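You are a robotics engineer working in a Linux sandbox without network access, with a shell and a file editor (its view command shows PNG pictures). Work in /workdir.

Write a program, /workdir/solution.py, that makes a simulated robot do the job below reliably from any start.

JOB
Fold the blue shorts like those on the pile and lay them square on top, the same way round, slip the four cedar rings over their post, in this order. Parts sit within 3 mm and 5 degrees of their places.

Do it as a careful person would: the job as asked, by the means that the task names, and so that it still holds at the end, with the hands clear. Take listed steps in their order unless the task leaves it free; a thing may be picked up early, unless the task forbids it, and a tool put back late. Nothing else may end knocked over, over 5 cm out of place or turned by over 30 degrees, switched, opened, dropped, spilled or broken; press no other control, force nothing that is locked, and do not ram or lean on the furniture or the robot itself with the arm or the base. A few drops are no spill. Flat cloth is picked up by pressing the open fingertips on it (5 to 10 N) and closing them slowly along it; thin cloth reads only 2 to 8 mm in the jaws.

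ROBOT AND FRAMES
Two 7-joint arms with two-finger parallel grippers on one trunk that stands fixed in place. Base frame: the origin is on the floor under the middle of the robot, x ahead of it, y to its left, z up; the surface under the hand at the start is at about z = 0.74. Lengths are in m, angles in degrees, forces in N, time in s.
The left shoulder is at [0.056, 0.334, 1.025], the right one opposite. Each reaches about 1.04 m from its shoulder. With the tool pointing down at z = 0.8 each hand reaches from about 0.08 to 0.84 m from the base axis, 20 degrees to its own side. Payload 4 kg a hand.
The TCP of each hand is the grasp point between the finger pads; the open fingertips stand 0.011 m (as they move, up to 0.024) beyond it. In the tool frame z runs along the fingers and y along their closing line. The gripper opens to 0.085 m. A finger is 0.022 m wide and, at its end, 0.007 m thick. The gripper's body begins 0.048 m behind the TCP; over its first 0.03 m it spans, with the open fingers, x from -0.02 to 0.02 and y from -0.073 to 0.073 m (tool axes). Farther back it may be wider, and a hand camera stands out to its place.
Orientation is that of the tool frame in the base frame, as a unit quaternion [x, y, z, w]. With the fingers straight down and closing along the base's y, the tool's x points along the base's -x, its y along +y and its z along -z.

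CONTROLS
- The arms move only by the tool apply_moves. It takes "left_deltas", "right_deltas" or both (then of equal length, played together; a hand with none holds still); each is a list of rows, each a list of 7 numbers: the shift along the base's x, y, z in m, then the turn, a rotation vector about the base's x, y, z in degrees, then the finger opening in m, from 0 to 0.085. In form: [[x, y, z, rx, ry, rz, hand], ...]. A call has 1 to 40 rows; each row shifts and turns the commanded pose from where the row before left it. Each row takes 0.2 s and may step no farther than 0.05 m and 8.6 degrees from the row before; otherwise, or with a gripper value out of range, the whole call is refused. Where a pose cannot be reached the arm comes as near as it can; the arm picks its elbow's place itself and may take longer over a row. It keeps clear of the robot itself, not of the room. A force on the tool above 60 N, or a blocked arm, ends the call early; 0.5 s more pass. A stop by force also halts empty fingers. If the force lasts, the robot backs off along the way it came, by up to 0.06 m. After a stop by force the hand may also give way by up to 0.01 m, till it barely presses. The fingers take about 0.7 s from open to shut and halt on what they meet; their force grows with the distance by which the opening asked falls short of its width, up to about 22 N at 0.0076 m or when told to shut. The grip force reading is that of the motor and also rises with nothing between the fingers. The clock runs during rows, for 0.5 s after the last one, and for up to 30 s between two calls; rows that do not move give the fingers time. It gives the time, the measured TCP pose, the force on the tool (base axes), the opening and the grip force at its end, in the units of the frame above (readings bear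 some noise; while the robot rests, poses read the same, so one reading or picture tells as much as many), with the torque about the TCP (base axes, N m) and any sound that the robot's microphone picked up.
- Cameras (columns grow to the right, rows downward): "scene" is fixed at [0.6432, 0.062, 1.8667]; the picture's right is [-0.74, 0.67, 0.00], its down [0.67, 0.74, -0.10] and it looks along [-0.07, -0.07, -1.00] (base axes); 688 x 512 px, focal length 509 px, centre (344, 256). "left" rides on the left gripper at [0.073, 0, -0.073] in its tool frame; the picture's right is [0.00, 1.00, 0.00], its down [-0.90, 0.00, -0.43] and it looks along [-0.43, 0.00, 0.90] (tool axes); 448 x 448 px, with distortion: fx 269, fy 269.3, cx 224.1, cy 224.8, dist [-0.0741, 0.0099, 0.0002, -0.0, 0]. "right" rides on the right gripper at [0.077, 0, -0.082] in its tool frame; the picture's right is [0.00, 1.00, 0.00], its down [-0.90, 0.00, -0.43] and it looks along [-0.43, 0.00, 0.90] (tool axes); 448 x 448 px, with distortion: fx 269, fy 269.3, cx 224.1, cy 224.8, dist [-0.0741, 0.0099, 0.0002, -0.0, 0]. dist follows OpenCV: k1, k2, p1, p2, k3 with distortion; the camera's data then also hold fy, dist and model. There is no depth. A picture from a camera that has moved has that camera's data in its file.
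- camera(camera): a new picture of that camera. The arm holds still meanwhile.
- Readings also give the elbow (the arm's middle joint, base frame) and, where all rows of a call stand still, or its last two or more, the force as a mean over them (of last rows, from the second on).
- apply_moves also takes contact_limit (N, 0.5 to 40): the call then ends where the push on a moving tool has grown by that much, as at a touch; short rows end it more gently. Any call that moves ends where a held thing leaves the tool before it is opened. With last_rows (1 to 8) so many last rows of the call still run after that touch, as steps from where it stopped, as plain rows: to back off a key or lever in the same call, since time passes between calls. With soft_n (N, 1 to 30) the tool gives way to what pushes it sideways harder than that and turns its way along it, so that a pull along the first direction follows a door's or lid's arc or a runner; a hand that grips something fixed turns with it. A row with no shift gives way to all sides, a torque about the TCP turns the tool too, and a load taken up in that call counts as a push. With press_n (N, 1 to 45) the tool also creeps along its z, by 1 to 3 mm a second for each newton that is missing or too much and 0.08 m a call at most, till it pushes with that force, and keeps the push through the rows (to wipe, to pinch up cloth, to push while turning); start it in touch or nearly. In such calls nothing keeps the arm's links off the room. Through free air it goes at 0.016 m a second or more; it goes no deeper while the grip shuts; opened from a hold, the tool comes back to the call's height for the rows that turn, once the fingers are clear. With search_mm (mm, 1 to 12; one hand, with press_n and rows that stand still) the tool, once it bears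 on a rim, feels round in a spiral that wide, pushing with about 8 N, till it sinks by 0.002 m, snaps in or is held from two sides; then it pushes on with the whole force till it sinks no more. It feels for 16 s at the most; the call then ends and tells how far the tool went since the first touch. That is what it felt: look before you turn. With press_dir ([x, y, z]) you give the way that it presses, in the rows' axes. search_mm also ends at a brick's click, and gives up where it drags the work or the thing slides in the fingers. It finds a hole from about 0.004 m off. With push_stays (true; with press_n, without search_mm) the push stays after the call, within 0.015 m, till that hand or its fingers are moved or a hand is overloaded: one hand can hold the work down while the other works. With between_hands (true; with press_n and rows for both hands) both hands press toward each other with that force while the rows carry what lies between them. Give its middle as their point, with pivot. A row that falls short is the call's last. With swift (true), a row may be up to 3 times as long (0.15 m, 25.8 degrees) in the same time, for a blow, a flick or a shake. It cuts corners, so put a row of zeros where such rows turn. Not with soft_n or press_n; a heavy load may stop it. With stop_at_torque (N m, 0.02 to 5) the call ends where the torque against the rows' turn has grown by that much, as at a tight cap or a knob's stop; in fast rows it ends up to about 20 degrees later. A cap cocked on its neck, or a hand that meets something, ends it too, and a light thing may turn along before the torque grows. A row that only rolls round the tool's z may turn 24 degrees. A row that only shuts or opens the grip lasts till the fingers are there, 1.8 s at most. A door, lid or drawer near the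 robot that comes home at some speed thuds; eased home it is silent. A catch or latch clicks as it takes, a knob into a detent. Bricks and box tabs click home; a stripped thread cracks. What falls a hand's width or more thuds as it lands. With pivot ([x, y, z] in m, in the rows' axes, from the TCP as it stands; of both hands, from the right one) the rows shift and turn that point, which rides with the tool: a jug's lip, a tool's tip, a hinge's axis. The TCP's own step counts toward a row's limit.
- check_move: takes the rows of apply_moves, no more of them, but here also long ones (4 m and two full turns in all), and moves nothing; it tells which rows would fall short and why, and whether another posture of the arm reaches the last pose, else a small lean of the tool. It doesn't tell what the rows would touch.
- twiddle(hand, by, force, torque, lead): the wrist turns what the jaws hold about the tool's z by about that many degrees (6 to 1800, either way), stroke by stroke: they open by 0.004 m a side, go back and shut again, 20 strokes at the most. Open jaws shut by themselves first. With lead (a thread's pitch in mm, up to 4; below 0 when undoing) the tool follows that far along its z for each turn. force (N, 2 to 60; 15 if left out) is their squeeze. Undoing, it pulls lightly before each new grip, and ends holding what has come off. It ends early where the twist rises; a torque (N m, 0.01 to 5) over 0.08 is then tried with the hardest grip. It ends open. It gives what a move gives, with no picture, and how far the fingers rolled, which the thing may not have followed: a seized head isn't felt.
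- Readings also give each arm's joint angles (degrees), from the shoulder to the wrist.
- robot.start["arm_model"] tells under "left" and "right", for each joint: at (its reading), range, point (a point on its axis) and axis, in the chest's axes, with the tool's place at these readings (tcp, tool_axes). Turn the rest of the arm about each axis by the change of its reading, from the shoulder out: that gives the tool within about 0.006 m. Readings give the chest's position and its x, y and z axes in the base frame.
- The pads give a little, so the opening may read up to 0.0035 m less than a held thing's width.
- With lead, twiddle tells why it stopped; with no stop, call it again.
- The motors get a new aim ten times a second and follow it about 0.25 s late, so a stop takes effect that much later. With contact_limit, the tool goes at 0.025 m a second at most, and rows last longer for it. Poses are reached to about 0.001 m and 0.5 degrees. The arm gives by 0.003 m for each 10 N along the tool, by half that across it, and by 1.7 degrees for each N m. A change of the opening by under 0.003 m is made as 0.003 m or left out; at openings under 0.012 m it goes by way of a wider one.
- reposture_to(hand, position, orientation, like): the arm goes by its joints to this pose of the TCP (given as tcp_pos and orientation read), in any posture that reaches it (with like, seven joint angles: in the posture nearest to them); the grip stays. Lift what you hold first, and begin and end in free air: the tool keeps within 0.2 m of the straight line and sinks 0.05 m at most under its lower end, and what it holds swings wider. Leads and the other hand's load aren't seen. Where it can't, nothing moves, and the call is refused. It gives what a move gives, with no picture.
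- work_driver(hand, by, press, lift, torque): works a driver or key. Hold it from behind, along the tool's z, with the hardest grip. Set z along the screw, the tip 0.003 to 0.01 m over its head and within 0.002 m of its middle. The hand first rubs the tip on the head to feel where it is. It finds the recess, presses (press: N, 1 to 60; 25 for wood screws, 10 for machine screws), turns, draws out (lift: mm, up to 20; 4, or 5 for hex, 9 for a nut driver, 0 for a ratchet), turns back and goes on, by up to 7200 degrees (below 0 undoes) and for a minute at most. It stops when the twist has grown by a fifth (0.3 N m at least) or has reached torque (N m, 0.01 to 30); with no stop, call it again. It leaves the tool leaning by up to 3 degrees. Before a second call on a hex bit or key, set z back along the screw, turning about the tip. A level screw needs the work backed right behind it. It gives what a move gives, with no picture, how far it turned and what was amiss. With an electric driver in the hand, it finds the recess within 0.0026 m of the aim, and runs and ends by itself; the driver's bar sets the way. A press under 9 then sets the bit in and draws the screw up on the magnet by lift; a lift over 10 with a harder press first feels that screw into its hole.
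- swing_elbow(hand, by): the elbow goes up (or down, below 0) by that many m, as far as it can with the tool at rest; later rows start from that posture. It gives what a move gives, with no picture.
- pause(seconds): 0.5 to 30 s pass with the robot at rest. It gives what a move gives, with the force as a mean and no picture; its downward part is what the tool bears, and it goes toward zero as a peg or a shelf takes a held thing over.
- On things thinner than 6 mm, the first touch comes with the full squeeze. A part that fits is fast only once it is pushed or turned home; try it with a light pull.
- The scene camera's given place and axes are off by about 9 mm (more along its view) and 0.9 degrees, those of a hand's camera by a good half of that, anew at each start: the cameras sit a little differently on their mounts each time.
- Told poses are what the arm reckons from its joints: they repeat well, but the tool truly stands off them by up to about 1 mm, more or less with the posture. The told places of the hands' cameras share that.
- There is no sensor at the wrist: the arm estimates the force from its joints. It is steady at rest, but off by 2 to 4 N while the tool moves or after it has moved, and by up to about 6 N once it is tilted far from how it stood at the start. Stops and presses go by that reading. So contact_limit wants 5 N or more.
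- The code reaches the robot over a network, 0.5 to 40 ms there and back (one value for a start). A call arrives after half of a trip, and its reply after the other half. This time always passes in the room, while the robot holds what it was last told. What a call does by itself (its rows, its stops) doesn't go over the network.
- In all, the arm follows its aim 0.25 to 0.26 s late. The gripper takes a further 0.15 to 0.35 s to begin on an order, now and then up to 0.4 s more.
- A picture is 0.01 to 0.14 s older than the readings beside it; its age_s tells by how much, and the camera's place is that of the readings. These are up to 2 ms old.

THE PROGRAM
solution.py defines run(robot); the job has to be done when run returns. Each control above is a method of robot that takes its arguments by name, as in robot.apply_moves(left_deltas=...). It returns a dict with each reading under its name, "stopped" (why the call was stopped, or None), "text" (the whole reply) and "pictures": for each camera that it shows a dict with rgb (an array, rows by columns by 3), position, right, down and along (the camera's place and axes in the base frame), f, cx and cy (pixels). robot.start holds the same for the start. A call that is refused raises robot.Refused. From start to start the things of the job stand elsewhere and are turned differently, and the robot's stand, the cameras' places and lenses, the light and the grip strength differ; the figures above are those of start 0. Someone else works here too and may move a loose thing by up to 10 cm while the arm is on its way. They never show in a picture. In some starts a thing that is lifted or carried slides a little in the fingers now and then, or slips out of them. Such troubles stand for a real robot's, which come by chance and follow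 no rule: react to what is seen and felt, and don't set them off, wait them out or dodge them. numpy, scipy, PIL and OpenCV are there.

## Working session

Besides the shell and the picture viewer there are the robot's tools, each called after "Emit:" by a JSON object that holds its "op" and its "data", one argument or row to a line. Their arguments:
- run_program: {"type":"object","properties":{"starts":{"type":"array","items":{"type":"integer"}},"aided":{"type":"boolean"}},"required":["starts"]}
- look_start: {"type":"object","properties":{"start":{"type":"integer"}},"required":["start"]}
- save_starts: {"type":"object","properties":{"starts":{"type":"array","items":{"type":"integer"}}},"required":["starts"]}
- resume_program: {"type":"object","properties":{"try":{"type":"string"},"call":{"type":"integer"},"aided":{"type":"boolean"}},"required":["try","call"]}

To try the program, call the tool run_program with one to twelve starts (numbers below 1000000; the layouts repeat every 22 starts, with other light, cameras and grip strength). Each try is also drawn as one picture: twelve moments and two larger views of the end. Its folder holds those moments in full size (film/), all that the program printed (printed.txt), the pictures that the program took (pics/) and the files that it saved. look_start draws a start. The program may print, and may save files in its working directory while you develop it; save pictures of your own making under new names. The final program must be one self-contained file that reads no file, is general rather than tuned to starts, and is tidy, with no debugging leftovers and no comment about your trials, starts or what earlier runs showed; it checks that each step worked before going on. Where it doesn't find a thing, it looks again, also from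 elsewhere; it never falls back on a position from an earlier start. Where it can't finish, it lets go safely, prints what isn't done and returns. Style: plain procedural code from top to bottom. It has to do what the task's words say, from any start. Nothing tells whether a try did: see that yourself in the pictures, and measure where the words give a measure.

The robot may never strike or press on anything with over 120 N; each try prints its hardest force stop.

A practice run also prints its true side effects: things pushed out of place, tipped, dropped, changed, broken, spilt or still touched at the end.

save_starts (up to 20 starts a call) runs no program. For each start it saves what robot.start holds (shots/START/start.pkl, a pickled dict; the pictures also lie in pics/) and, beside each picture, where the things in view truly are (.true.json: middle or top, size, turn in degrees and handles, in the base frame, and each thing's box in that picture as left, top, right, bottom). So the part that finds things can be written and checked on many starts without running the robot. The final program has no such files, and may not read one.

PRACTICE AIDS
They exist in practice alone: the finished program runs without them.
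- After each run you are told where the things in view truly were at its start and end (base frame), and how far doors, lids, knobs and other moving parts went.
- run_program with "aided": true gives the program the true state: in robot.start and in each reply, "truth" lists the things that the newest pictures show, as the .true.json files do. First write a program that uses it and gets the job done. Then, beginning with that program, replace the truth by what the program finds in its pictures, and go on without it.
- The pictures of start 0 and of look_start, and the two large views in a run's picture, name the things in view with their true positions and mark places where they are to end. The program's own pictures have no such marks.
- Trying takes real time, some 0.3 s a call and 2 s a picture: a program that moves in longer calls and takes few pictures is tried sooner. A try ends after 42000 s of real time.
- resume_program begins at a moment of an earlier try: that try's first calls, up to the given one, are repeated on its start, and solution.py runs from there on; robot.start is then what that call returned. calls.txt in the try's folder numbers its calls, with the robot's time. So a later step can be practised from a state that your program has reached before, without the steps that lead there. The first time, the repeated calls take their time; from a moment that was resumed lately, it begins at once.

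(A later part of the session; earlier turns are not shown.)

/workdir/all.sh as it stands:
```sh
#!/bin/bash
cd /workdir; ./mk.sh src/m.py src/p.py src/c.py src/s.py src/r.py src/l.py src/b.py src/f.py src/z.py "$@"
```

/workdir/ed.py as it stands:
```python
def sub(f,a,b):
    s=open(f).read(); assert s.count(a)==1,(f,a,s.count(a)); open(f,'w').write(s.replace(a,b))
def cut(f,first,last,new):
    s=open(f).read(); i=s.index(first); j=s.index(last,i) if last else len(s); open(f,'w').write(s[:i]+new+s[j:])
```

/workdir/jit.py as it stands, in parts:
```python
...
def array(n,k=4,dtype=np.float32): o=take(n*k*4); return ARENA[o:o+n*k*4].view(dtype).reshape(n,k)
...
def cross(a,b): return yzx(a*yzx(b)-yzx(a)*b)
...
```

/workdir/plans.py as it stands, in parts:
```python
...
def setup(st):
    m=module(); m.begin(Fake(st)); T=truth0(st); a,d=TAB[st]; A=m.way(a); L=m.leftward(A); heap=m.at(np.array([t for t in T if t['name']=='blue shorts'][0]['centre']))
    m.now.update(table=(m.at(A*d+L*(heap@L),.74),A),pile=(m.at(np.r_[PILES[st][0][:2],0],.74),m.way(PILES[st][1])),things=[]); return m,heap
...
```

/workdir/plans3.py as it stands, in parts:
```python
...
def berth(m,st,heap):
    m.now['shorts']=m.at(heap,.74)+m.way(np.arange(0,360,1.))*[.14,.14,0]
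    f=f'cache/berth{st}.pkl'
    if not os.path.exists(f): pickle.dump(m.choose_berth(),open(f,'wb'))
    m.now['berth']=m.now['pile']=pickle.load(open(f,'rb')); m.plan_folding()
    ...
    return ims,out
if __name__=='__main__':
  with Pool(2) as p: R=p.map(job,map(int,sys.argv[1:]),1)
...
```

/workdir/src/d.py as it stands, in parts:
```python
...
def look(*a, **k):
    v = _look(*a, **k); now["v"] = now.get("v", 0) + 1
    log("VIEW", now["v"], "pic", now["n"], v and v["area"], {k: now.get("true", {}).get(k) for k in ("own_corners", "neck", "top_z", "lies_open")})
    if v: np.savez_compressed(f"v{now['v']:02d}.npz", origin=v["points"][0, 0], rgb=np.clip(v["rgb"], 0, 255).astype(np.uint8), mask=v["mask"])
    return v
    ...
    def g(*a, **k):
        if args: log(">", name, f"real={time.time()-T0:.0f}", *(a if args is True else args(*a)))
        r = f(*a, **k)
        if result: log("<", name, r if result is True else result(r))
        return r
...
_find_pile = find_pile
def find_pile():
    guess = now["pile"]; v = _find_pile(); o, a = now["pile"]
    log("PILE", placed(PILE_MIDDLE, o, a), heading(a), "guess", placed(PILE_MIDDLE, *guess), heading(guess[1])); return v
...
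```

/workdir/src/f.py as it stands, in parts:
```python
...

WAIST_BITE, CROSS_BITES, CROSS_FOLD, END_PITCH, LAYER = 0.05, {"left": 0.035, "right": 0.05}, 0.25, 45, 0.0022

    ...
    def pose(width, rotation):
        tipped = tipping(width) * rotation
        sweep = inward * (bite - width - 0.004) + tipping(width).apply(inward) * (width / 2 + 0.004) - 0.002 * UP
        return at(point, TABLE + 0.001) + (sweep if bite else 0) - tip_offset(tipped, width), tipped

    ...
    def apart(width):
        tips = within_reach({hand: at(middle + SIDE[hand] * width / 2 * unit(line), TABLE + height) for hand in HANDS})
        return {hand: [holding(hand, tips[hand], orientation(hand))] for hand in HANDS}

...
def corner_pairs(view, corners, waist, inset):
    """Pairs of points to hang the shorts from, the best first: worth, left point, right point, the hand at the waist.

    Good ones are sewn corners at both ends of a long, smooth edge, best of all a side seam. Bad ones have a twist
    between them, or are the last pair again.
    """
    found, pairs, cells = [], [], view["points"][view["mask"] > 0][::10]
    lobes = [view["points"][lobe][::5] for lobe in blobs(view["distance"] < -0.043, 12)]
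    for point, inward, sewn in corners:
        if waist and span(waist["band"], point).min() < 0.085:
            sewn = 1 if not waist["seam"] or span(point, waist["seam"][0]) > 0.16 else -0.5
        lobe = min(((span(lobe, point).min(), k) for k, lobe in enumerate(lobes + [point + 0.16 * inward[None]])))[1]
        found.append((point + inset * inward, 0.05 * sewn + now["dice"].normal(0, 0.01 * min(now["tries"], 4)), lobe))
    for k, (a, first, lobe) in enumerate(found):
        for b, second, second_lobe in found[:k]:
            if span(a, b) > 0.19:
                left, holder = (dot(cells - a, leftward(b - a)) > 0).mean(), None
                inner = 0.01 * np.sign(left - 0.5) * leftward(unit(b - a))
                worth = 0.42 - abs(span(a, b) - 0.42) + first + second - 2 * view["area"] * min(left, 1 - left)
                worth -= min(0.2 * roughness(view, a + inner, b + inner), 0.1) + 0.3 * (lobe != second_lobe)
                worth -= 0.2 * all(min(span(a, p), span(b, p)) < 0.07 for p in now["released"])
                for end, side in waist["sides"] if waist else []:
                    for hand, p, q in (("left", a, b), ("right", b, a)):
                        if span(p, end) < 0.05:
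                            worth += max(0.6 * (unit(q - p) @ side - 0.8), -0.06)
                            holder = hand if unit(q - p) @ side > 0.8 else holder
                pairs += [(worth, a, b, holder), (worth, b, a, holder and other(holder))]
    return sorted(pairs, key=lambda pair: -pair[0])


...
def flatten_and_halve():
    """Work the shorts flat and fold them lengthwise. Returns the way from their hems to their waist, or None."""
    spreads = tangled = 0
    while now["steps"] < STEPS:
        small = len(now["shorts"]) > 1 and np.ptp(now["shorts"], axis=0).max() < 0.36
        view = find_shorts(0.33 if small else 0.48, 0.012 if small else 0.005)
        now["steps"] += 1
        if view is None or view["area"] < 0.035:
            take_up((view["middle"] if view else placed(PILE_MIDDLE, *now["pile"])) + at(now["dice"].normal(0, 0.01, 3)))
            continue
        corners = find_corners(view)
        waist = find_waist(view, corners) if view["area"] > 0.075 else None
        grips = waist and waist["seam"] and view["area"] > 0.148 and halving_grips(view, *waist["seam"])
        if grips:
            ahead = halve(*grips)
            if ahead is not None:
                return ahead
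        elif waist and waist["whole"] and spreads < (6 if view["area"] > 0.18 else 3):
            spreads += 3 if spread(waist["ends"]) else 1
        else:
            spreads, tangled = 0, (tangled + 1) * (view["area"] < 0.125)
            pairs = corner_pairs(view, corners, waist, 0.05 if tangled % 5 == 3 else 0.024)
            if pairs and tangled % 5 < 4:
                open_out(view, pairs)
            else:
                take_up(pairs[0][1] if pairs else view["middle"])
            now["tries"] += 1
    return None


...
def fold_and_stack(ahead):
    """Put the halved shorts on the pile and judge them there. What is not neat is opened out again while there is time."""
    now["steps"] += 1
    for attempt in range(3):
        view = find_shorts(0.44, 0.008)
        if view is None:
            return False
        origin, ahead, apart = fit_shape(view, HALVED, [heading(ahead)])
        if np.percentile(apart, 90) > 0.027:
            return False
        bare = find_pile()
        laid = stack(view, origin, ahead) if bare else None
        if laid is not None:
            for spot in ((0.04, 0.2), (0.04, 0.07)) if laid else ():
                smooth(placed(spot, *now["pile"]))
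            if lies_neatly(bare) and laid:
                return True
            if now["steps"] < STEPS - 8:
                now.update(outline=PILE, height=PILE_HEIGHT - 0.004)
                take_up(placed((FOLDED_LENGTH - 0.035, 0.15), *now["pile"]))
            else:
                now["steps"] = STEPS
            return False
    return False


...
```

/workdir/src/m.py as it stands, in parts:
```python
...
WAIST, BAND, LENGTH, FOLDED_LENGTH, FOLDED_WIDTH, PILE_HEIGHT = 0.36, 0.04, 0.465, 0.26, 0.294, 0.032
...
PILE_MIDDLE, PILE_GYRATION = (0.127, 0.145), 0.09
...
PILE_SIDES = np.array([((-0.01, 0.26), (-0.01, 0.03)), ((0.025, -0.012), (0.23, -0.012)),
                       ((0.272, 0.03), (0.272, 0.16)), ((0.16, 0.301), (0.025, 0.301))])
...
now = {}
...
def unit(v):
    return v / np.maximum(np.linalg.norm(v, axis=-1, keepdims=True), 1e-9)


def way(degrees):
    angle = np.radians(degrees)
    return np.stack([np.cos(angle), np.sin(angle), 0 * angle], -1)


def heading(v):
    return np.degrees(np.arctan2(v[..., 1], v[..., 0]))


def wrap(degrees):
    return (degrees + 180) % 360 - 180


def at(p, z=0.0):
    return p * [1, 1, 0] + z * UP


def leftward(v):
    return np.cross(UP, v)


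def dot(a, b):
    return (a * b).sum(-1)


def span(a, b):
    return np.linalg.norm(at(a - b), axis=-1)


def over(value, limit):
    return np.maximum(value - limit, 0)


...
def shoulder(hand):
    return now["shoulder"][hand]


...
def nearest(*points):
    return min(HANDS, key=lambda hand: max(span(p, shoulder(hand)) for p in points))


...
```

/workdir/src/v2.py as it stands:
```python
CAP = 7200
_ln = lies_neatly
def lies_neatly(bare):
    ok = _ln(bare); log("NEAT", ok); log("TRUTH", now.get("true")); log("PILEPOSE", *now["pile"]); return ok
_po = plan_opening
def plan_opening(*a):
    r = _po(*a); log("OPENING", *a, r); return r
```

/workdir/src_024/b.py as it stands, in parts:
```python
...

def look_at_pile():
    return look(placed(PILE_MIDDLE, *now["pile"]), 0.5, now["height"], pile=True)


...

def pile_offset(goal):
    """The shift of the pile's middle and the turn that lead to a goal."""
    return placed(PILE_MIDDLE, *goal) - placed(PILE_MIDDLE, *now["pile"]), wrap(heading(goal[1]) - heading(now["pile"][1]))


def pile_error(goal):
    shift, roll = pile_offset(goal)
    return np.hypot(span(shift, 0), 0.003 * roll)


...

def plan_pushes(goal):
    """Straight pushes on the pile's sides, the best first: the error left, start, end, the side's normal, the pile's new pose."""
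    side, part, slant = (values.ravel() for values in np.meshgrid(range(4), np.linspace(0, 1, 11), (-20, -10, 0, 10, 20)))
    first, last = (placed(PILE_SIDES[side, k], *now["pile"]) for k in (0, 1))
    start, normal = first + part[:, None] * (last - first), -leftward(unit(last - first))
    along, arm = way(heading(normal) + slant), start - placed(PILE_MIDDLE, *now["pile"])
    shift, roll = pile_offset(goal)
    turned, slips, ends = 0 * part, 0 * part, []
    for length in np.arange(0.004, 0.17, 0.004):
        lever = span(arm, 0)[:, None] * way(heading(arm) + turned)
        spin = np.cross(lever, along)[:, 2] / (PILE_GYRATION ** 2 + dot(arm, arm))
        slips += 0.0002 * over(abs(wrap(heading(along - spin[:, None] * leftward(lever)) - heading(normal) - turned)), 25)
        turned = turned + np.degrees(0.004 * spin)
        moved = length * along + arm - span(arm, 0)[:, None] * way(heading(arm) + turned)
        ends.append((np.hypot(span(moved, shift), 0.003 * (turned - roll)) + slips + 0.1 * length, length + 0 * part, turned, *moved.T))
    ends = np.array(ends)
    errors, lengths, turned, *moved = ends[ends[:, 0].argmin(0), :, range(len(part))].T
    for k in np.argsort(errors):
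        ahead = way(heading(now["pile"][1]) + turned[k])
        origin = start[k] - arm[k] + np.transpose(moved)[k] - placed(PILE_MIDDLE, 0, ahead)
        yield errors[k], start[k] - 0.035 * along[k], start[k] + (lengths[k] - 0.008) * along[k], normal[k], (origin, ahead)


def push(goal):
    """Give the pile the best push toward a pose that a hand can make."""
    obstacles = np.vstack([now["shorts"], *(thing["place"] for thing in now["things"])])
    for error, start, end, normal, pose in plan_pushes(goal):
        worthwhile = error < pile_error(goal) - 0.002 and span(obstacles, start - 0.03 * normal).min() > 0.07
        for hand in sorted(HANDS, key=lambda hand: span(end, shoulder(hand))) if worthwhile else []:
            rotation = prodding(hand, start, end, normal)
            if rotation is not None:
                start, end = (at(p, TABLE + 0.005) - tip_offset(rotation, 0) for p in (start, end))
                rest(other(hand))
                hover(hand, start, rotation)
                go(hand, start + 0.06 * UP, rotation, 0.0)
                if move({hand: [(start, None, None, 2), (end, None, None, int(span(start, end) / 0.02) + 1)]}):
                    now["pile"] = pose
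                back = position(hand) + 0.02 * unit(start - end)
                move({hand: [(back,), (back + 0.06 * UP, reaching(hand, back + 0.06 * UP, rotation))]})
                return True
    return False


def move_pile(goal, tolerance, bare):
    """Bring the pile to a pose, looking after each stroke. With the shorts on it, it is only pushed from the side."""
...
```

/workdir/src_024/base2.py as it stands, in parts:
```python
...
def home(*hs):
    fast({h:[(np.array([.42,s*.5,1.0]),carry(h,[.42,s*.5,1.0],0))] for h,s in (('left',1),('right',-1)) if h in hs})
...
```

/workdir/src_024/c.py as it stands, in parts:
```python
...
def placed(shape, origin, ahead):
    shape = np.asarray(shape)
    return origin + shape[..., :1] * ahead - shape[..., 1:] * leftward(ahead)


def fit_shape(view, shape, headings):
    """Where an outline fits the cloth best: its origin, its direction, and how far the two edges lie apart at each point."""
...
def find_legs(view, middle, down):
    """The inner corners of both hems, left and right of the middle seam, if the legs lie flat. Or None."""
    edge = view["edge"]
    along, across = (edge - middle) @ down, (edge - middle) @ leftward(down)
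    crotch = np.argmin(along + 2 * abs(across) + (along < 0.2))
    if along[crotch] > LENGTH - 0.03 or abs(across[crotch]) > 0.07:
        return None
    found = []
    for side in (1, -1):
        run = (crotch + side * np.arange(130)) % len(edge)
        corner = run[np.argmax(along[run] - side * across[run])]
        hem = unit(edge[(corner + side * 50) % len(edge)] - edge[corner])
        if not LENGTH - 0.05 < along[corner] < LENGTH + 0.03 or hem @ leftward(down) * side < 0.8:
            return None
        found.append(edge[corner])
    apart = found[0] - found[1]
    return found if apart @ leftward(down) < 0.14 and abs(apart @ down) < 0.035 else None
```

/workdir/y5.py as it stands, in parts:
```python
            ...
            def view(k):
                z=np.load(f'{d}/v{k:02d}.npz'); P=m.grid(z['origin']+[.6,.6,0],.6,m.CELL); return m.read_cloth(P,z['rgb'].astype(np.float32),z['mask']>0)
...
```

```bash
cd /workdir; export OMP_NUM_THREADS=1; python - <<'E'
from ed import *
sub('src/f.py','''                worth = 0.42 - abs(span(a, b) - 0.42) + first + second - 2 * view["area"] * min(left, 1 - left)
''','''                worth = (0.42 - abs(span(a, b) - 0.42)) * (5 if view["area"] < HEAP else 1)
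                worth += first + second - 2 * view["area"] * min(left, 1 - left)
''')
sub('src/f.py','''view["area"] > 0.075 else None''','''view["area"] > HEAP else None''')
sub('src/f.py','''    Good ones are sewn corners at both ends of a long, smooth edge, best of all a side seam. Bad ones have a twist
    between them, or are the last pair again.''','''    Good ones are sewn corners at both ends of a long, smooth edge, best of all a side seam; in a heap, those farthest
    apart. Bad ones have a twist between them, or are the last pair again.''')
sub('src/f.py','''WAIST_BITE, CROSS_BITES,''','''HEAP, WAIST_BITE, CROSS_BITES,''')
sub('src/f.py''',''' LAYER = 0.05, {''',''' LAYER = 0.075, 0.05, {''')
E
grep -n "PILE" src/m.py src/s.py | head -20
rm cache/berth*.pkl; ./all.sh src/d.py src/v2.py
cat > pb.py <<'E'
from plans import *
from plans3 import berth
def job(st):
    m,heap=setup(st); m.log=lambda *a:0; home=m.now['pile']; berth(m,st,heap); B=m.now['berth']; res=[]
    mid=lambda P: m.placed(m.PILE_MIDDLE,*P)
    for seed in range(3):
        rng=np.random.default_rng(seed); m.now['pile']=B; m.now['shorts']=np.array([mid(B)]); n=[0]; far=[0]
        m.rest=m.hover=m.go=lambda *a,**k:True; m.move=lambda *a,**k:True; m.position=lambda h:np.zeros(3); m.reaching=lambda h,p,r:r
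        T={'p':B}
        def fp(*a):
            o=T['p']; g=m.now['pile']; d=mid(g)-mid(o); r=m.wrap(m.heading(g[1])-m.heading(o[1])); L=m.span(d,0)
            k=max(0,1+rng.normal(0.03,.08)+rng.normal(0,.003)/max(L,.004)); A=m.way(m.heading(o[1])+r*k*rng.normal(.95,.2)+rng.normal(0,15*L))
            c=mid(o)+k*d+m.at(rng.normal(0,.06*L+.0007,3)); T['p']=m.now['pile']=(c-m.placed(m.PILE_MIDDLE,0,A),A); n[0]+=1; m.now['shorts']=np.array([c]); far[0]=max(far[0],min(m.span(c,m.shoulder(h)) for h in m.HANDS)); return True
        m.find_pile=fp; m.look_at_pile=lambda *a:1; m.move_pile(home,0.007,False); s,r=m.pile_offset(home); res.append(f'n{n[0]} {m.span(s,0)*1000:.0f}mm {r:.0f}° far{far[0]:.2f}')
    return f"{st:2d} move {m.span(mid(B),mid(home)):.2f} {m.wrap(m.heading(B[1])-m.heading(home[1])):4.0f} homefar {min(m.span(mid(home),m.shoulder(h)) for h in m.HANDS):.2f} | "+' | '.join(res)
if __name__=='__main__':
  with Pool(2) as p: print(*p.map(job,map(int,sys.argv[1:]),1),sep='\n')
E
time python pb.py $(seq 0 21)
```

```text
src/m.py:17:WAIST, BAND, LENGTH, FOLDED_LENGTH, FOLDED_WIDTH, PILE_HEIGHT = 0.36, 0.04, 0.465, 0.26, 0.294, 0.032
src/m.py:20:PILE = np.array([(0, 0), (0.26, 0), (0.258, 0.184), (0.221, 0.186), (0.19, 0.204), (0.191, 0.278),
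src/m.py:22:PILE_MIDDLE, PILE_GYRATION = (0.127, 0.145), 0.09
src/m.py:24:PILE_SIDES = np.array([((-0.01, 0.26), (-0.01, 0.03)), ((0.025, -0.012), (0.23, -0.012)),
src/s.py:114:    views = [view for view in (look(place, 0.45, PILE_HEIGHT - 0.004, pile=True) for place in places) if view]
src/s.py:117:    fits = [fit_shape(view, PILE, range(0, 360, 45)) for view in views]
src/s.py:119:    now.update(pile=fits[k][:2], outline=PILE, height=PILE_HEIGHT - 0.004, shorts=views[1 - k]["edge"])
 0 move 0.16   22 homefar 0.72 | n3 3mm 1° far0.72 | n2 15mm 2° far0.74 | n3 6mm 1° far0.73
 1 move 0.18   45 homefar 0.81 | n3 4mm -1° far0.81 | n2 10mm 1° far0.82 | n3 12mm -1° far0.82
 2 move 0.26  -52 homefar 0.82 | n3 6mm 4° far0.83 | n2 18mm -2° far0.84 | n5 29mm 3° far0.86
 3 move 0.25   60 homefar 0.59 | n4 1mm -2° far0.60 | n4 3mm 1° far0.61 | n4 2mm 0° far0.59
 4 move 0.12    0 homefar 0.71 | n2 3mm -1° far0.71 | n2 6mm 0° far0.72 | n3 9mm 1° far0.73
 5 move 0.00   22 homefar 0.71 | n6 15mm 0° far0.73 | n6 9mm 1° far0.74 | n5 19mm -1° far0.74
 6 move 0.00   22 homefar 0.76 | n6 15mm 0° far0.79 | n5 16mm 2° far0.79 | n4 20mm 1° far0.79
 7 move 0.18  -45 homefar 0.79 | n5 8mm 1° far0.80 | n5 12mm 2° far0.81 | n5 31mm 4° far0.82
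 8 move 0.00   22 homefar 0.68 | n6 7mm -2° far0.71 | n6 2mm 1° far0.72 | n5 9mm -3° far0.72
 9 move 0.18   30 homefar 0.78 | n3 3mm -1° far0.78 | n2 4mm 1° far0.78 | n3 5mm 0° far0.78
10 move 0.40   52 homefar 0.69 | n4 3mm 0° far0.69 | n5 2mm 1° far0.70 | n6 2mm 0° far0.69
11 move 0.22   15 homefar 0.77 | n2 8mm 1° far0.77 | n2 7mm 0° far0.77 | n2 6mm 0° far0.77
12 move 0.14   15 homefar 0.70 | n2 7mm -2° far0.71 | n4 14mm 2° far0.73 | n5 21mm 2° far0.73
13 move 0.26  -68 homefar 0.82 | n4 26mm 4° far0.85 | n2 61mm 11° far0.88 | n3 78mm 18° far0.90
14 move 0.07  -45 homefar 0.86 | n1 14mm 2° far0.88 | n1 27mm 4° far0.89 | n2 35mm 9° far0.90
15 move 0.16   15 homefar 0.76 | n3 3mm -1° far0.76 | n2 19mm -0° far0.78 | n1 24mm 0° far0.78
16 move 0.00    8 homefar 0.67 | n3 2mm -1° far0.68 | n2 5mm 0° far0.68 | n3 4mm -1° far0.68
17 move 0.13    8 homefar 0.74 | n2 4mm -0° far0.74 | n2 14mm 1° far0.75 | n3 9mm 1° far0.75
18 move 0.12   22 homefar 0.73 | n3 2mm 2° far0.74 | n1 12mm 6° far0.75 | n1 13mm 3° far0.75
19 move 0.11   22 homefar 0.76 | n3 2mm 1° far0.76 | n3 3mm 1° far0.77 | n2 7mm 0° far0.76
20 move 0.20   52 homefar 0.59 | n4 0mm 0° far0.59 | n3 6mm -1° far0.59 | n3 4mm 0° far0.58
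21 move 0.00   15 homefar 0.65 | n3 3mm -1° far0.67 | n1 26mm -2° far0.67 | n3 2mm -1° far0.67
real	7m2.436s
user	13m12.559s
sys	0m10.418s
```

```bash
cd /workdir; export OMP_NUM_THREADS=1; python - <<'E'
from ed import *
cut('src/b.py','def look_at_pile():','def pile_offset','''def look_at_pile(height=0.5):
    return look(placed(PILE_MIDDLE, *now["pile"]), height, now["height"], pile=True)


def find_pile(view):
    """Note where a view shows the pile. False if its outline does not fit."""
    if view:
        origin, ahead, apart = fit_shape(view, now["outline"], heading(now["pile"][1]) + np.array([-20, 0, 20]))
        if np.median(apart) < 0.008:
            now["pile"] = origin, ahead
            return True
    return False


''')
sub('src/b.py','''        find_pile()
        if pile_error(before) < 0.003:
            break
''','''        if not any(find_pile(look_at_pile(height)) for height in (0.5, 0.58)) or pile_error(before) < 0.002:
            break
''')
sub('src/f.py','''        bare = find_pile()
''','''        bare = look_at_pile()
        find_pile(bare)
''')
sub('src/d.py','''def find_pile():
    guess = now["pile"]; v = _find_pile();''','''def find_pile(view):
    guess = now["pile"]; v = _find_pile(view);''')
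cut('src/b.py','def plan_pushes(goal):','def push(goal)','''def work_left(goal, shift, roll):
    """How much pushing these offsets from a goal need. What lies too far out is hard to bring back, and turning drives it out."""
    middle = placed(PILE_MIDDLE, *goal)
    arm = at(middle - shoulder(nearest(middle)))
    beyond = over(-dot(shift, unit(arm)) + 0.0006 * abs(roll) + 0.15 * abs(dot(shift, leftward(unit(arm)))), 0)
    return np.hypot(span(shift, 0), 0.003 * roll) + 2 * beyond * (span(arm, 0) > 0.64)


def plan_pushes(goal):
    """Straight pushes on the pile's sides, the best first: the work left, start, end, the side's normal, the pile's new pose."""
    side, part, slant = (values.ravel() for values in np.meshgrid(range(4), np.linspace(0, 1, 11), (-20, -10, 0, 10, 20)))
    first, last = (placed(PILE_SIDES[side, k], *now["pile"]) for k in (0, 1))
    start, normal = first + part[:, None] * (last - first), -leftward(unit(last - first))
    along, arm = way(heading(normal) + slant), start - placed(PILE_MIDDLE, *now["pile"])
    shift, roll = pile_offset(goal)
    turned, slips, ends = 0 * part, 0 * part, []
    for length in np.arange(0.004, 0.17, 0.004):
        lever = span(arm, 0)[:, None] * way(heading(arm) + turned)
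        spin = np.cross(lever, along)[:, 2] / (PILE_GYRATION ** 2 + dot(arm, arm))
        slips += 0.0002 * over(abs(wrap(heading(along - spin[:, None] * leftward(lever)) - heading(normal) - turned)), 25)
        turned = turned + np.degrees(0.004 * spin)
        moved = length * along + arm - span(arm, 0)[:, None] * way(heading(arm) + turned)
        work = np.maximum(*(work_left(goal, shift - k * moved, roll - k * turned) for k in (1, 1.15)))
        ends.append((work + slips + 0.1 * length, length + 0 * part, turned, *moved.T))
    ends = np.array(ends)
    works, lengths, turned, *moved = ends[ends[:, 0].argmin(0), :, range(len(part))].T
    for k in np.argsort(works):
        ahead = way(heading(now["pile"][1]) + turned[k])
        origin = start[k] - arm[k] + np.transpose(moved)[k] - placed(PILE_MIDDLE, 0, ahead)
        yield works[k], start[k] - 0.035 * along[k], start[k] + (lengths[k] - 0.008) * along[k], normal[k], (origin, ahead)


''')
sub('src/b.py','''    for error, start, end, normal, pose in plan_pushes(goal):
        worthwhile = error < pile_error(goal) - 0.002 and''','''    for work, start, end, normal, pose in plan_pushes(goal):
        worthwhile = work < work_left(goal, *pile_offset(goal)) - 0.002 and''')
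E
grep -n "def nearest" -A4 src/m.py; ./all.sh src/d.py src/v2.py; time python pb.py 0 1 2 5 6 7 12 13 14 15 18 21
```

```text
95:def nearest(*points):
96-    return min(HANDS, key=lambda hand: max(span(p, shoulder(hand)) for p in points))
97-
98-
99-def position(hand):
 0 move 0.16   22 homefar 0.72 | n3 3mm 1° far0.72 | n3 5mm 1° far0.72 | n1 3mm 3° far0.72
 1 move 0.18   45 homefar 0.81 | n3 2mm -2° far0.81 | n3 3mm -0° far0.81 | n3 4mm -1° far0.80
 2 move 0.26  -52 homefar 0.82 | n4 2mm 1° far0.82 | n3 1mm 0° far0.83 | n6 2mm 4° far0.84
 5 move 0.00   22 homefar 0.71 | n2 3mm -1° far0.70 | n2 0mm 0° far0.71 | n3 3mm -1° far0.71
 6 move 0.00   22 homefar 0.76 | n3 2mm -2° far0.76 | n2 3mm -1° far0.76 | n3 3mm 0° far0.76
 7 move 0.18  -45 homefar 0.79 | n9 2mm 2° far0.79 | n5 4mm 0° far0.81 | n10 2mm 2° far0.81
12 move 0.14   15 homefar 0.70 | n3 5mm -1° far0.69 | n2 2mm -1° far0.70 | n2 2mm -0° far0.70
13 move 0.26  -68 homefar 0.82 | n5 2mm 2° far0.84 | n7 9mm 0° far0.85 | n12 1mm 2° far0.85
14 move 0.07  -45 homefar 0.86 | n2 2mm 2° far0.86 | n1 8mm 4° far0.87 | n1 8mm 14° far0.87
15 move 0.16   15 homefar 0.76 | n3 4mm -1° far0.76 | n2 3mm -0° far0.76 | n2 3mm -0° far0.75
18 move 0.12   22 homefar 0.73 | n2 6mm 0° far0.73 | n2 2mm 2° far0.73 | n1 3mm -0° far0.73
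21 move 0.00   15 homefar 0.65 | n3 1mm -1° far0.65 | n2 1mm 0° far0.65 | n3 3mm -0° far0.65
real	0m35.672s
user	1m7.013s
sys	0m0.704s
```

```bash
cd /workdir; export OMP_NUM_THREADS=1; python - <<'E'
from ed import *
sub('src/c.py','if not LENGTH - 0.05 < along[corner]','if not LENGTH - 0.06 < along[corner]')
E
./all.sh src/d.py src/v2.py; cat dry.py | head -40; time python dry.py 0 13 2>&1 | tail -20; grep -c . /tmp/x_start0/log.txt /tmp/x_start13/log.txt; grep -A12 Traceback /tmp/x_start*/log.txt | head -40
```

```text
# whole program incl. survey, in the local model
import sys; sys.path.insert(0,'/workdir')
from lab import *
from fake import truth0
def job(st):
    d=f'/tmp/x_start{st}'; os.system(f'rm -rf {d}'); os.makedirs(d); os.chdir(d)
    m=module(); w=Sim(st,m,**KINDS[2]); x=pickle.load(open('/workdir/cache/heap3_3.pkl','rb')); put(w,x,m.at(np.array([t for t in truth0(st) if t['name']=='blue shorts'][0]['centre'])),w.A); m.STEPS=6
    fs=m.find_shorts; n=[0]
    def find(*a):
        n[0]+=1; o,q=w.pile; l=np.cross(UP,q); w.c.box(1,o+q*.13-l*.093+.74*UP,q,(.13,.093,.031),.004); w.c.box(2,o+q*.095-l*.145+.74*UP,q,(.095,.145,.03),.004)
        if n[0]==3: c,p,f=min(m.now['spreading'].values(),key=lambda c:c[0]); w.c.flat(p,-f); w.c.settle()
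        return fs(*a)
    m.find_shorts=find; sl=m.slide
    def slide(*a): w.wipe=True; sl(*a); w.wipe=False; w.att[a[0]].clear()
    m.slide=slide; m.run(w); print(st,w.warn)
pmap(job,[int(a) for a in sys.argv[1:]])
0 {'j7:surveysurvey': 180.0}
Not done: the shorts do not lie folded on the pile.
Not done: the pile is not back in its place.
13 {}
/tmp/x_start0/log.txt:316
/tmp/x_start13/log.txt:284
real	1m48.535s
user	3m4.848s
sys	0m2.713s
```

```bash
cd /workdir; export OMP_NUM_THREADS=1; cat src/m.py
```

```text
"""Fold the shorts like those on the pile, lay them on top, then slip the cedar rings over their post."""
from itertools import zip_longest

import cv2
import numpy as np
from scipy.ndimage import gaussian_filter1d
from scipy.optimize import least_squares, minimize
from scipy.spatial.transform import Rotation

UP = np.array([0.0, 0.0, 1.0])
HANDS = ("left", "right")
SIDE = {"left": 1, "right": -1}
UPPER_ARM, FOREARM, WRIST = 0.4208, 0.3143, 0.3095
OPEN, HOVER = 0.085, 0.16
TABLE, TABLE_LENGTH, TABLE_DEPTH = 0.74, 1.6, 0.72
RING_RADIUS, RING_THICKNESS, POST_RADIUS, POST_HEIGHT = 0.021, 0.015, 0.042, 0.085
WAIST, BAND, LENGTH, FOLDED_LENGTH, FOLDED_WIDTH, PILE_HEIGHT = 0.36, 0.04, 0.465, 0.26, 0.294, 0.032
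# Outlines as (ahead, to the right), from the left end of the cross fold: the shorts folded lengthwise, and the pile.
HALVED = np.array([(0.25, 0), (-0.22, 0.024), (-0.22, 0.29), (-0.06, 0.287), (0.12, 0.243), (0.21, 0.195), (0.25, 0.19)])
PILE = np.array([(0, 0), (0.26, 0), (0.258, 0.184), (0.221, 0.186), (0.19, 0.204), (0.191, 0.278),
                 (0.178, 0.28), (0.178, 0.294), (0.04, 0.282), (0, 0.272)])
PILE_MIDDLE, PILE_GYRATION = (0.127, 0.145), 0.09
# Stretches of the pile's sides that a finger can push on, each running clockwise.
PILE_SIDES = np.array([((-0.01, 0.26), (-0.01, 0.03)), ((0.025, -0.012), (0.23, -0.012)),
                       ((0.272, 0.03), (0.272, 0.16)), ((0.16, 0.301), (0.025, 0.301))])
CELL, STEPS = 0.002, 30
now = {}


# ---------------------------------------------------------------- geometry

def unit(v):
    return v / np.maximum(np.linalg.norm(v, axis=-1, keepdims=True), 1e-9)


def way(degrees):
    angle = np.radians(degrees)
    return np.stack([np.cos(angle), np.sin(angle), 0 * angle], -1)


def heading(v):
    return np.degrees(np.arctan2(v[..., 1], v[..., 0]))


def wrap(degrees):
    return (degrees + 180) % 360 - 180


def at(p, z=0.0):
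    return p * [1, 1, 0] + z * UP


def leftward(v):
    return np.cross(UP, v)


def dot(a, b):
    return (a * b).sum(-1)


def span(a, b):
    return np.linalg.norm(at(a - b), axis=-1)


def over(value, limit):
    return np.maximum(value - limit, 0)


def frame(z, x):
    z = unit(z)
    x = unit(x - z * (x @ z))
    return Rotation.from_matrix(np.stack([x, np.cross(z, x), z], 1))


def turn(axis, degrees):
    return Rotation.from_rotvec(unit(np.asarray(axis, float)) * np.radians(degrees))


def depth_in(points, origin, ahead, lengthwise, leftwise):
    """How deep points lie in a level rectangle, given by its ranges ahead of and to the left of an origin."""
    a, b = dot(points - origin, ahead), dot(points - origin, leftward(ahead))
    return over(np.min([a - lengthwise[0], lengthwise[1] - a, b - leftwise[0], leftwise[1] - b], 0), 0)


# ---------------------------------------------------------------- arms

def shoulder(hand):
    return now["shoulder"][hand]


def other(hand):
    return "right" if hand == "left" else "left"


def nearest(*points):
    return min(HANDS, key=lambda hand: max(span(p, shoulder(hand)) for p in points))


def position(hand):
    return np.array(now["reading"][hand + "_tcp_pos"])


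def orientation(hand):
    return Rotation.from_quat(now["reading"][hand + "_orientation"])


def gap(hand):
    return now["reading"][hand + "_finger_gap"]


def elbow_for(wrist):
    """The raised elbow for a wrist, both measured from the shoulder."""
    reach = np.clip(np.linalg.norm(wrist, axis=-1, keepdims=True), 0.2, UPPER_ARM + FOREARM - 0.001)
    along = unit(wrist)
    base = (UPPER_ARM ** 2 - FOREARM ** 2 + reach ** 2) / (2 * reach)
    return base * along + np.sqrt(UPPER_ARM ** 2 - base ** 2) * unit(UP - along * along[..., 2:])


def slack(hand, p, rotation):
    """How far (m) a pose of the tool is inside the arm's limits."""
    z = rotation.apply(UP)
    wrist = p - WRIST * z - shoulder(hand)
    reach = np.linalg.norm(wrist)
    bend = np.degrees(np.arccos(np.clip(unit(wrist - elbow_for(wrist)) @ z, -1, 1)))
    return min(UPPER_ARM + FOREARM - 0.012 - reach, reach - 0.27, (110 - bend) / 300)


def posture(hand, p, rotation):
    """Joint angles for a pose, with the elbow up."""
    wrist = p - WRIST * rotation.apply(UP) - shoulder(hand)
    upper, fore = unit(elbow_for(wrist)), unit(wrist - elbow_for(wrist))
    bend = np.degrees(np.arccos(upper @ fore))
    upper_frame = frame(upper, fore)
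    hand_frame = (upper_frame * turn([0, 1, 0], bend)).inv() * rotation * turn(UP, 180)
    angles = []
    for joint in (upper_frame, hand_frame):
        a, b, c = joint.as_euler("ZYZ", degrees=True)
        angles.append((wrap(a + 180), -b, wrap(c + 180)) if abs(c if joint is upper_frame else a) > 90 else (a, b, c))
    (a, b, c), (d, e, f) = angles
    return [float(q) for q in (-SIDE[hand] * a, b, SIDE[hand] * c, bend, SIDE[hand] * d, e, SIDE[hand] * f)]


def lean_needed(hand, p, rotation, axis, most=110):
    """The least turn of the tool about an axis with which the arm reaches p."""
    options = []
    for lean in sorted(range(-50, most + 1, 2), key=abs):
        options.append((slack(hand, p, turn(axis, lean) * rotation), lean))
        if options[-1][0] > 0:
            break
    return max(options)[1]


def reaching(hand, p, rotation):
    """The rotation, tipped away from the shoulder or toward it as far as the reach needs."""
    axis = np.cross(rotation.apply(UP), p - shoulder(hand))
    return turn(axis, lean_needed(hand, p, rotation, axis)) * rotation


def upright(yaw):
    """Fingers straight down, with the camera on the side of this heading."""
    return frame(-UP, way(yaw))


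def level(hand, p, closing, least=0):
    """Fingers that close level along a direction, the camera outward, leaning as far as the reach needs."""
    toward = leftward(closing) * (1 if leftward(closing) @ (p - shoulder(hand)) >= 0 else -1)
    axis, rotation = -leftward(toward), upright(heading(toward))
    return turn(axis, max(least, lean_needed(hand, p, rotation, axis, 64))) * rotation


def lean_of(rotation):
    return np.degrees(np.arccos(np.clip(-rotation.apply(UP)[2], -1, 1)))


def yaw_of(rotation):
    return heading((turn(np.cross(rotation.apply(UP), -UP), lean_of(rotation)) * rotation).apply([1, 0, 0]))


def outward(hand, p):
    return heading(p - shoulder(hand))


def tip_length(opening):
    """How far the fingertips stand beyond the TCP."""
    return 0.024 - 0.93 * (0.057 - np.sqrt(0.057 ** 2 - (opening / 2 - 0.005) ** 2))


def tip_offset(rotation, opening):
    """From the TCP to the lowest point of the fingertips, midway between them."""
    x, _, z = rotation.as_matrix().T
    return z * tip_length(opening) - x * 0.010 * np.clip(4 * x[2], -1, 1)


def hand_corners(opening):
    """Corners of the fingertips, the knuckles and the camera, in the tool's frame."""
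    parts = [(0.011, opening / 2 + 0.007, tip_length(opening)), (0.02, 0.063 + 0.12 * opening, -0.048)]
    corners = [(sx * x, sy * y, z) for x, y, z in parts for sx in (1, -1) for sy in (1, -1)]
    return np.array(corners + [(0.11, 0.03, -0.065), (0.11, -0.03, -0.065)])


def hangs_below(rotation, opening):
    """How far the lowest part of the hand lies under the TCP."""
    return -rotation.apply(hand_corners(opening))[:, 2].min()


def move(ways, step=0.048, **options):
    """Play waypoints (position, rotation, opening, least rows) for one or both hands. None keeps a value."""
    last = {h: (position(h), orientation(h), now["opening"][h]) for h in ways}
    rows = {h: [] for h in ways}
    for points in zip_longest(*ways.values(), fillvalue=(None,)):
        count, steps = 1, {}
        for h, point in zip(ways, points):
            point = (*point, None, None, None)
            goal = [old if new is None else new for old, new in zip(last[h], point)]
            shift, roll = goal[0] - last[h][0], (goal[1] * last[h][1].inv()).as_rotvec(degrees=True)
            count = max(count, np.linalg.norm(shift) / step, np.linalg.norm(roll) / 8.4, point[3] or 1)
            steps[h], last[h] = (shift, roll, last[h][2], goal[2]), goal
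        count = int(np.ceil(count))
        for h, (shift, roll, first, final) in steps.items():
            for opening in np.linspace(first, final, count + 1)[1:]:
                rows[h].append([float(v) for v in (*shift / count, *roll / count, opening)])
    for first in range(0, len(rows[h]), 40):
        part = {h: rows[h][first:first + 40] for h in ways}
        now["reading"] = now["robot"].apply_moves(**{h + "_deltas": part[h] for h in ways}, **options)
        now["opening"].update({h: part[h][-1][6] for h in ways})
        if now["reading"]["stopped"]:
            return False
    return all(np.linalg.norm(position(h) - last[h][0]) < 0.025 for h in ways)


def go(hand, p=None, rotation=None, opening=None, rows=None, **options):
    return move({hand: [(p, rotation, opening, rows)]}, **options)


def rise(hand):
    """Take an empty hand straight up to where it can travel, and open it."""
    p = at(position(hand), max(position(hand)[2], TABLE + HOVER))
    if p[2] > position(hand)[2] + 0.025 or now["opening"][hand] < OPEN:
        go(hand, p, reaching(hand, p, orientation(hand)), OPEN)


def travel(hand, p, rotation):
    """Bring an empty hand through free air to a pose, in the usual posture."""
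    robot = now["robot"]
    rise(hand)
    try:
        now["reading"] = robot.reposture_to(hand=hand, position=[float(v) for v in p],
                                            orientation=[float(v) for v in rotation.as_quat()],
                                            like=posture(hand, p, rotation))
    except robot.Refused:
        go(hand, p, rotation)
    return np.linalg.norm(position(hand) - p) < 0.01


def rest(hand):
    p = shoulder(hand) + 0.40 * way(35 * SIDE[hand])
    if np.linalg.norm(position(hand) - p) > 0.01:
        travel(hand, p, upright(35 * SIDE[hand]))


def begin(robot):
    start = robot.start
    now.update(robot=robot, reading=start, opening={}, shoulder={}, mount={c: np.zeros(6) for c in start["pictures"]})
    for hand in HANDS:
        now["shoulder"][hand] = np.add(start["chest position"], start["arm_model"][hand]["point"][1])
        now["opening"][hand] = OPEN
```

```bash
cd /workdir; grep -vE "^   " /tmp/x_start13/log.txt | cut -c1-150 | sed -n '12,200p' | grep -vE "fit_shape|spot|thread|shift" | head -80
```

```text
SURVEY True {'scene': [0.0, 0.0, 0.0, 0.0, 0.0, 0.0], 'right': [0.005, 0.0, 0.003, -0.001, -0.012, -0.0], 'left': [-0.002, 0.002, -0.001, 0.003, 0.008
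> make_room real=6
BERTH [0.847, 0.188, 0.74] -36.261 from [0.875, 0.443, 0.74] 31.239
OPENING left 0.43 None [1.339, [0.803, 0.518, 0.74], [0.991, -0.131, 0.0]]
OPENING left 0.43 left [2.337, [0.761, 0.503, 0.74], [0.991, 0.131, 0.0]]
OPENING left 0.43 right [1.126, [0.803, 0.546, 0.74], [0.924, -0.383, 0.0]]
OPENING right 0.43 None [0.79, [0.436, 0.716, 0.74], [-0.924, 0.383, 0.0]]
OPENING right 0.43 left [2.017, [0.436, 0.404, 0.74], [-0.966, -0.259, 0.0]]
OPENING right 0.43 right [1.083, [0.492, 0.744, 0.74], [-0.793, 0.609, 0.0]]
< make_room None
OPENING left 0.43 None [1.339, [0.803, 0.518, 0.74], [0.991, -0.131, 0.0]]
OPENING left 0.43 left [2.337, [0.761, 0.503, 0.74], [0.991, 0.131, 0.0]]
OPENING left 0.43 right [1.126, [0.803, 0.546, 0.74], [0.924, -0.383, 0.0]]
OPENING right 0.43 None [0.79, [0.436, 0.716, 0.74], [-0.924, 0.383, 0.0]]
OPENING right 0.43 left [2.017, [0.436, 0.404, 0.74], [-0.966, -0.259, 0.0]]
OPENING right 0.43 right [1.083, [0.492, 0.744, 0.74], [-0.793, 0.609, 0.0]]
> move_pile real=46 [[0.831, 0.38, 0.74], [0.806, -0.591, -0.0]] 0.025 True
> drag real=46 [[0.831, 0.38, 0.74], [0.806, -0.591, -0.0]]
< drag True
VIEW 3 pic 25 0.069 {'own_corners': None, 'neck': None, 'top_z': None, 'lies_open': None}
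PILE [0.865, 0.344, 0.74] 2.409 guess [0.863, 0.33, 0.74] 1.239
> drag real=47 [[0.831, 0.38, 0.74], [0.806, -0.591, -0.0]]
< drag True
VIEW 4 pic 26 0.069 {'own_corners': None, 'neck': None, 'top_z': None, 'lies_open': None}
PILE [0.853, 0.238, 0.74] -26.426 guess [0.851, 0.223, 0.74] -27.591
> drag real=47 [[0.831, 0.38, 0.74], [0.806, -0.591, -0.0]]
< drag True
VIEW 5 pic 27 0.069 {'own_corners': None, 'neck': None, 'top_z': None, 'lies_open': None}
PILE [0.848, 0.195, 0.74] -35.829 guess [0.847, 0.188, 0.74] -36.261
< move_pile True
OPENING left 0.43 None [1.353, [0.803, 0.518, 0.74], [0.991, -0.131, 0.0]]
OPENING left 0.43 left [1.996, [0.704, 0.305, 0.74], [0.5, -0.866, 0.0]]
OPENING left 0.43 right [1.135, [0.803, 0.546, 0.74], [0.924, -0.383, 0.0]]
OPENING right 0.43 None [0.8, [0.421, 0.73, 0.74], [-0.924, 0.383, 0.0]]
OPENING right 0.43 left [2.034, [0.436, 0.404, 0.74], [-0.966, -0.259, 0.0]]
OPENING right 0.43 right [1.092, [0.492, 0.744, 0.74], [-0.793, 0.609, 0.0]]
VIEW 6 pic 29 0.1 {'own_corners': None, 'neck': None, 'top_z': None, 'lies_open': None}
< find_waist None
> open_out real=53 [0.363, [0.357, 0.473, 0.745], [0.685, 0.686, 0.745], None]
< grip True
> tauten real=54 0.28 0.475
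< tauten 0.387
OPENING right 0.387 None [0.789, [0.421, 0.701, 0.74], [-0.924, 0.383, 0.0]]
> lay real=55 right [0.789, [0.421, 0.701, 0.74], [-0.924, 0.383, 0.0]] 0.387 {'left': 0.44, 'right': 0.44}
< lay True
VIEW 7 pic 31 0.201 {'own_corners': None, 'neck': None, 'top_z': None, 'lies_open': None}
< find_waist {'ends': [[[0.56, 0.317, 0.745], [0.747, -0.664, -0.0]], [[0.322, 0.521, 0.745], [-0.75, 0.662, 0.0]]], 'whole': True, 'seam': [[0.453, 0
< find_legs None
> spread real=59 [[[0.56, 0.317, 0.745], [0.747, -0.664, -0.0]], [[0.322, 0.521, 0.745], [-0.75, 0.662, 0.0]]]
< grip True
> tauten real=60 0.25 0.33
< tauten 0.309
> lay real=61 right [1.077, [0.393, 0.503, 0.74], [-1.0, 0.0, 0.0]] 0.309 {'left': 0.44, 'right': 0.44}
< lay True
< spread True
VIEW 8 pic 33 0.212 {'own_corners': None, 'neck': None, 'top_z': None, 'lies_open': None}
< find_waist {'ends': [[[0.831, 0.458, 0.745], [0.823, 0.567, -0.0]], [[0.58, 0.27, 0.745], [-0.807, -0.591, 0.0]]], 'whole': True, 'seam': [[0.694, 0
< find_legs [[0.392, 0.679, 0.745], [0.481, 0.747, 0.745]]
> halve real=65 left <ways> [[0.392, 0.647, 0.745], [0.512, 0.739, 0.745]]
> slide real=65 left [0.392, 0.647, 0.745] [0.431, 0.677, 0.745]
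< slide None
> slide real=66 left [0.512, 0.739, 0.745] [0.474, 0.71, 0.745]
< slide None
< grip True
> tauten real=67 0.15 0.445
< tauten 0.391
> lay real=68 left [0.421, [0.619, 0.56, 0.74], [0.924, 0.383, 0.0]] 0.391 {'left': 0.25, 'right': 0.19}
< lay True
< halve [0.383, -0.924, -0.0]
VIEW 9 pic 34 0.124 {'own_corners': None, 'neck': None, 'top_z': None, 'lies_open': None}
VIEW 10 pic 35 0.069 {'own_corners': None, 'neck': None, 'top_z': None, 'lies_open': None}
PILE [0.848, 0.195, 0.74] -35.804 guess [0.848, 0.195, 0.74] -35.829
> stack real=71 <view> [0.65, 0.583, 0.74] [0.289, -0.957, -0.0]
< grip True
> lay real=72 right [0, [0.779, 0.283, 0.74], [-0.811, 0.585, 0.0]] 0.211 {'left': 0.25, 'right': 0.25}
< lay True
< stack True
> smooth real=76 [0.745, 0.201, 0.74]
< smooth None
> smooth real=76 [0.821, 0.306, 0.74]
```

```bash
cd /workdir; rm -rf src_025; cp -r src src_025; cat src/v2.py
```

```text
CAP = 7200
_ln = lies_neatly
def lies_neatly(bare):
    ok = _ln(bare); log("NEAT", ok); log("TRUTH", now.get("true")); log("PILEPOSE", *now["pile"]); return ok
_po = plan_opening
def plan_opening(*a):
    r = _po(*a); log("OPENING", *a, r); return r
```

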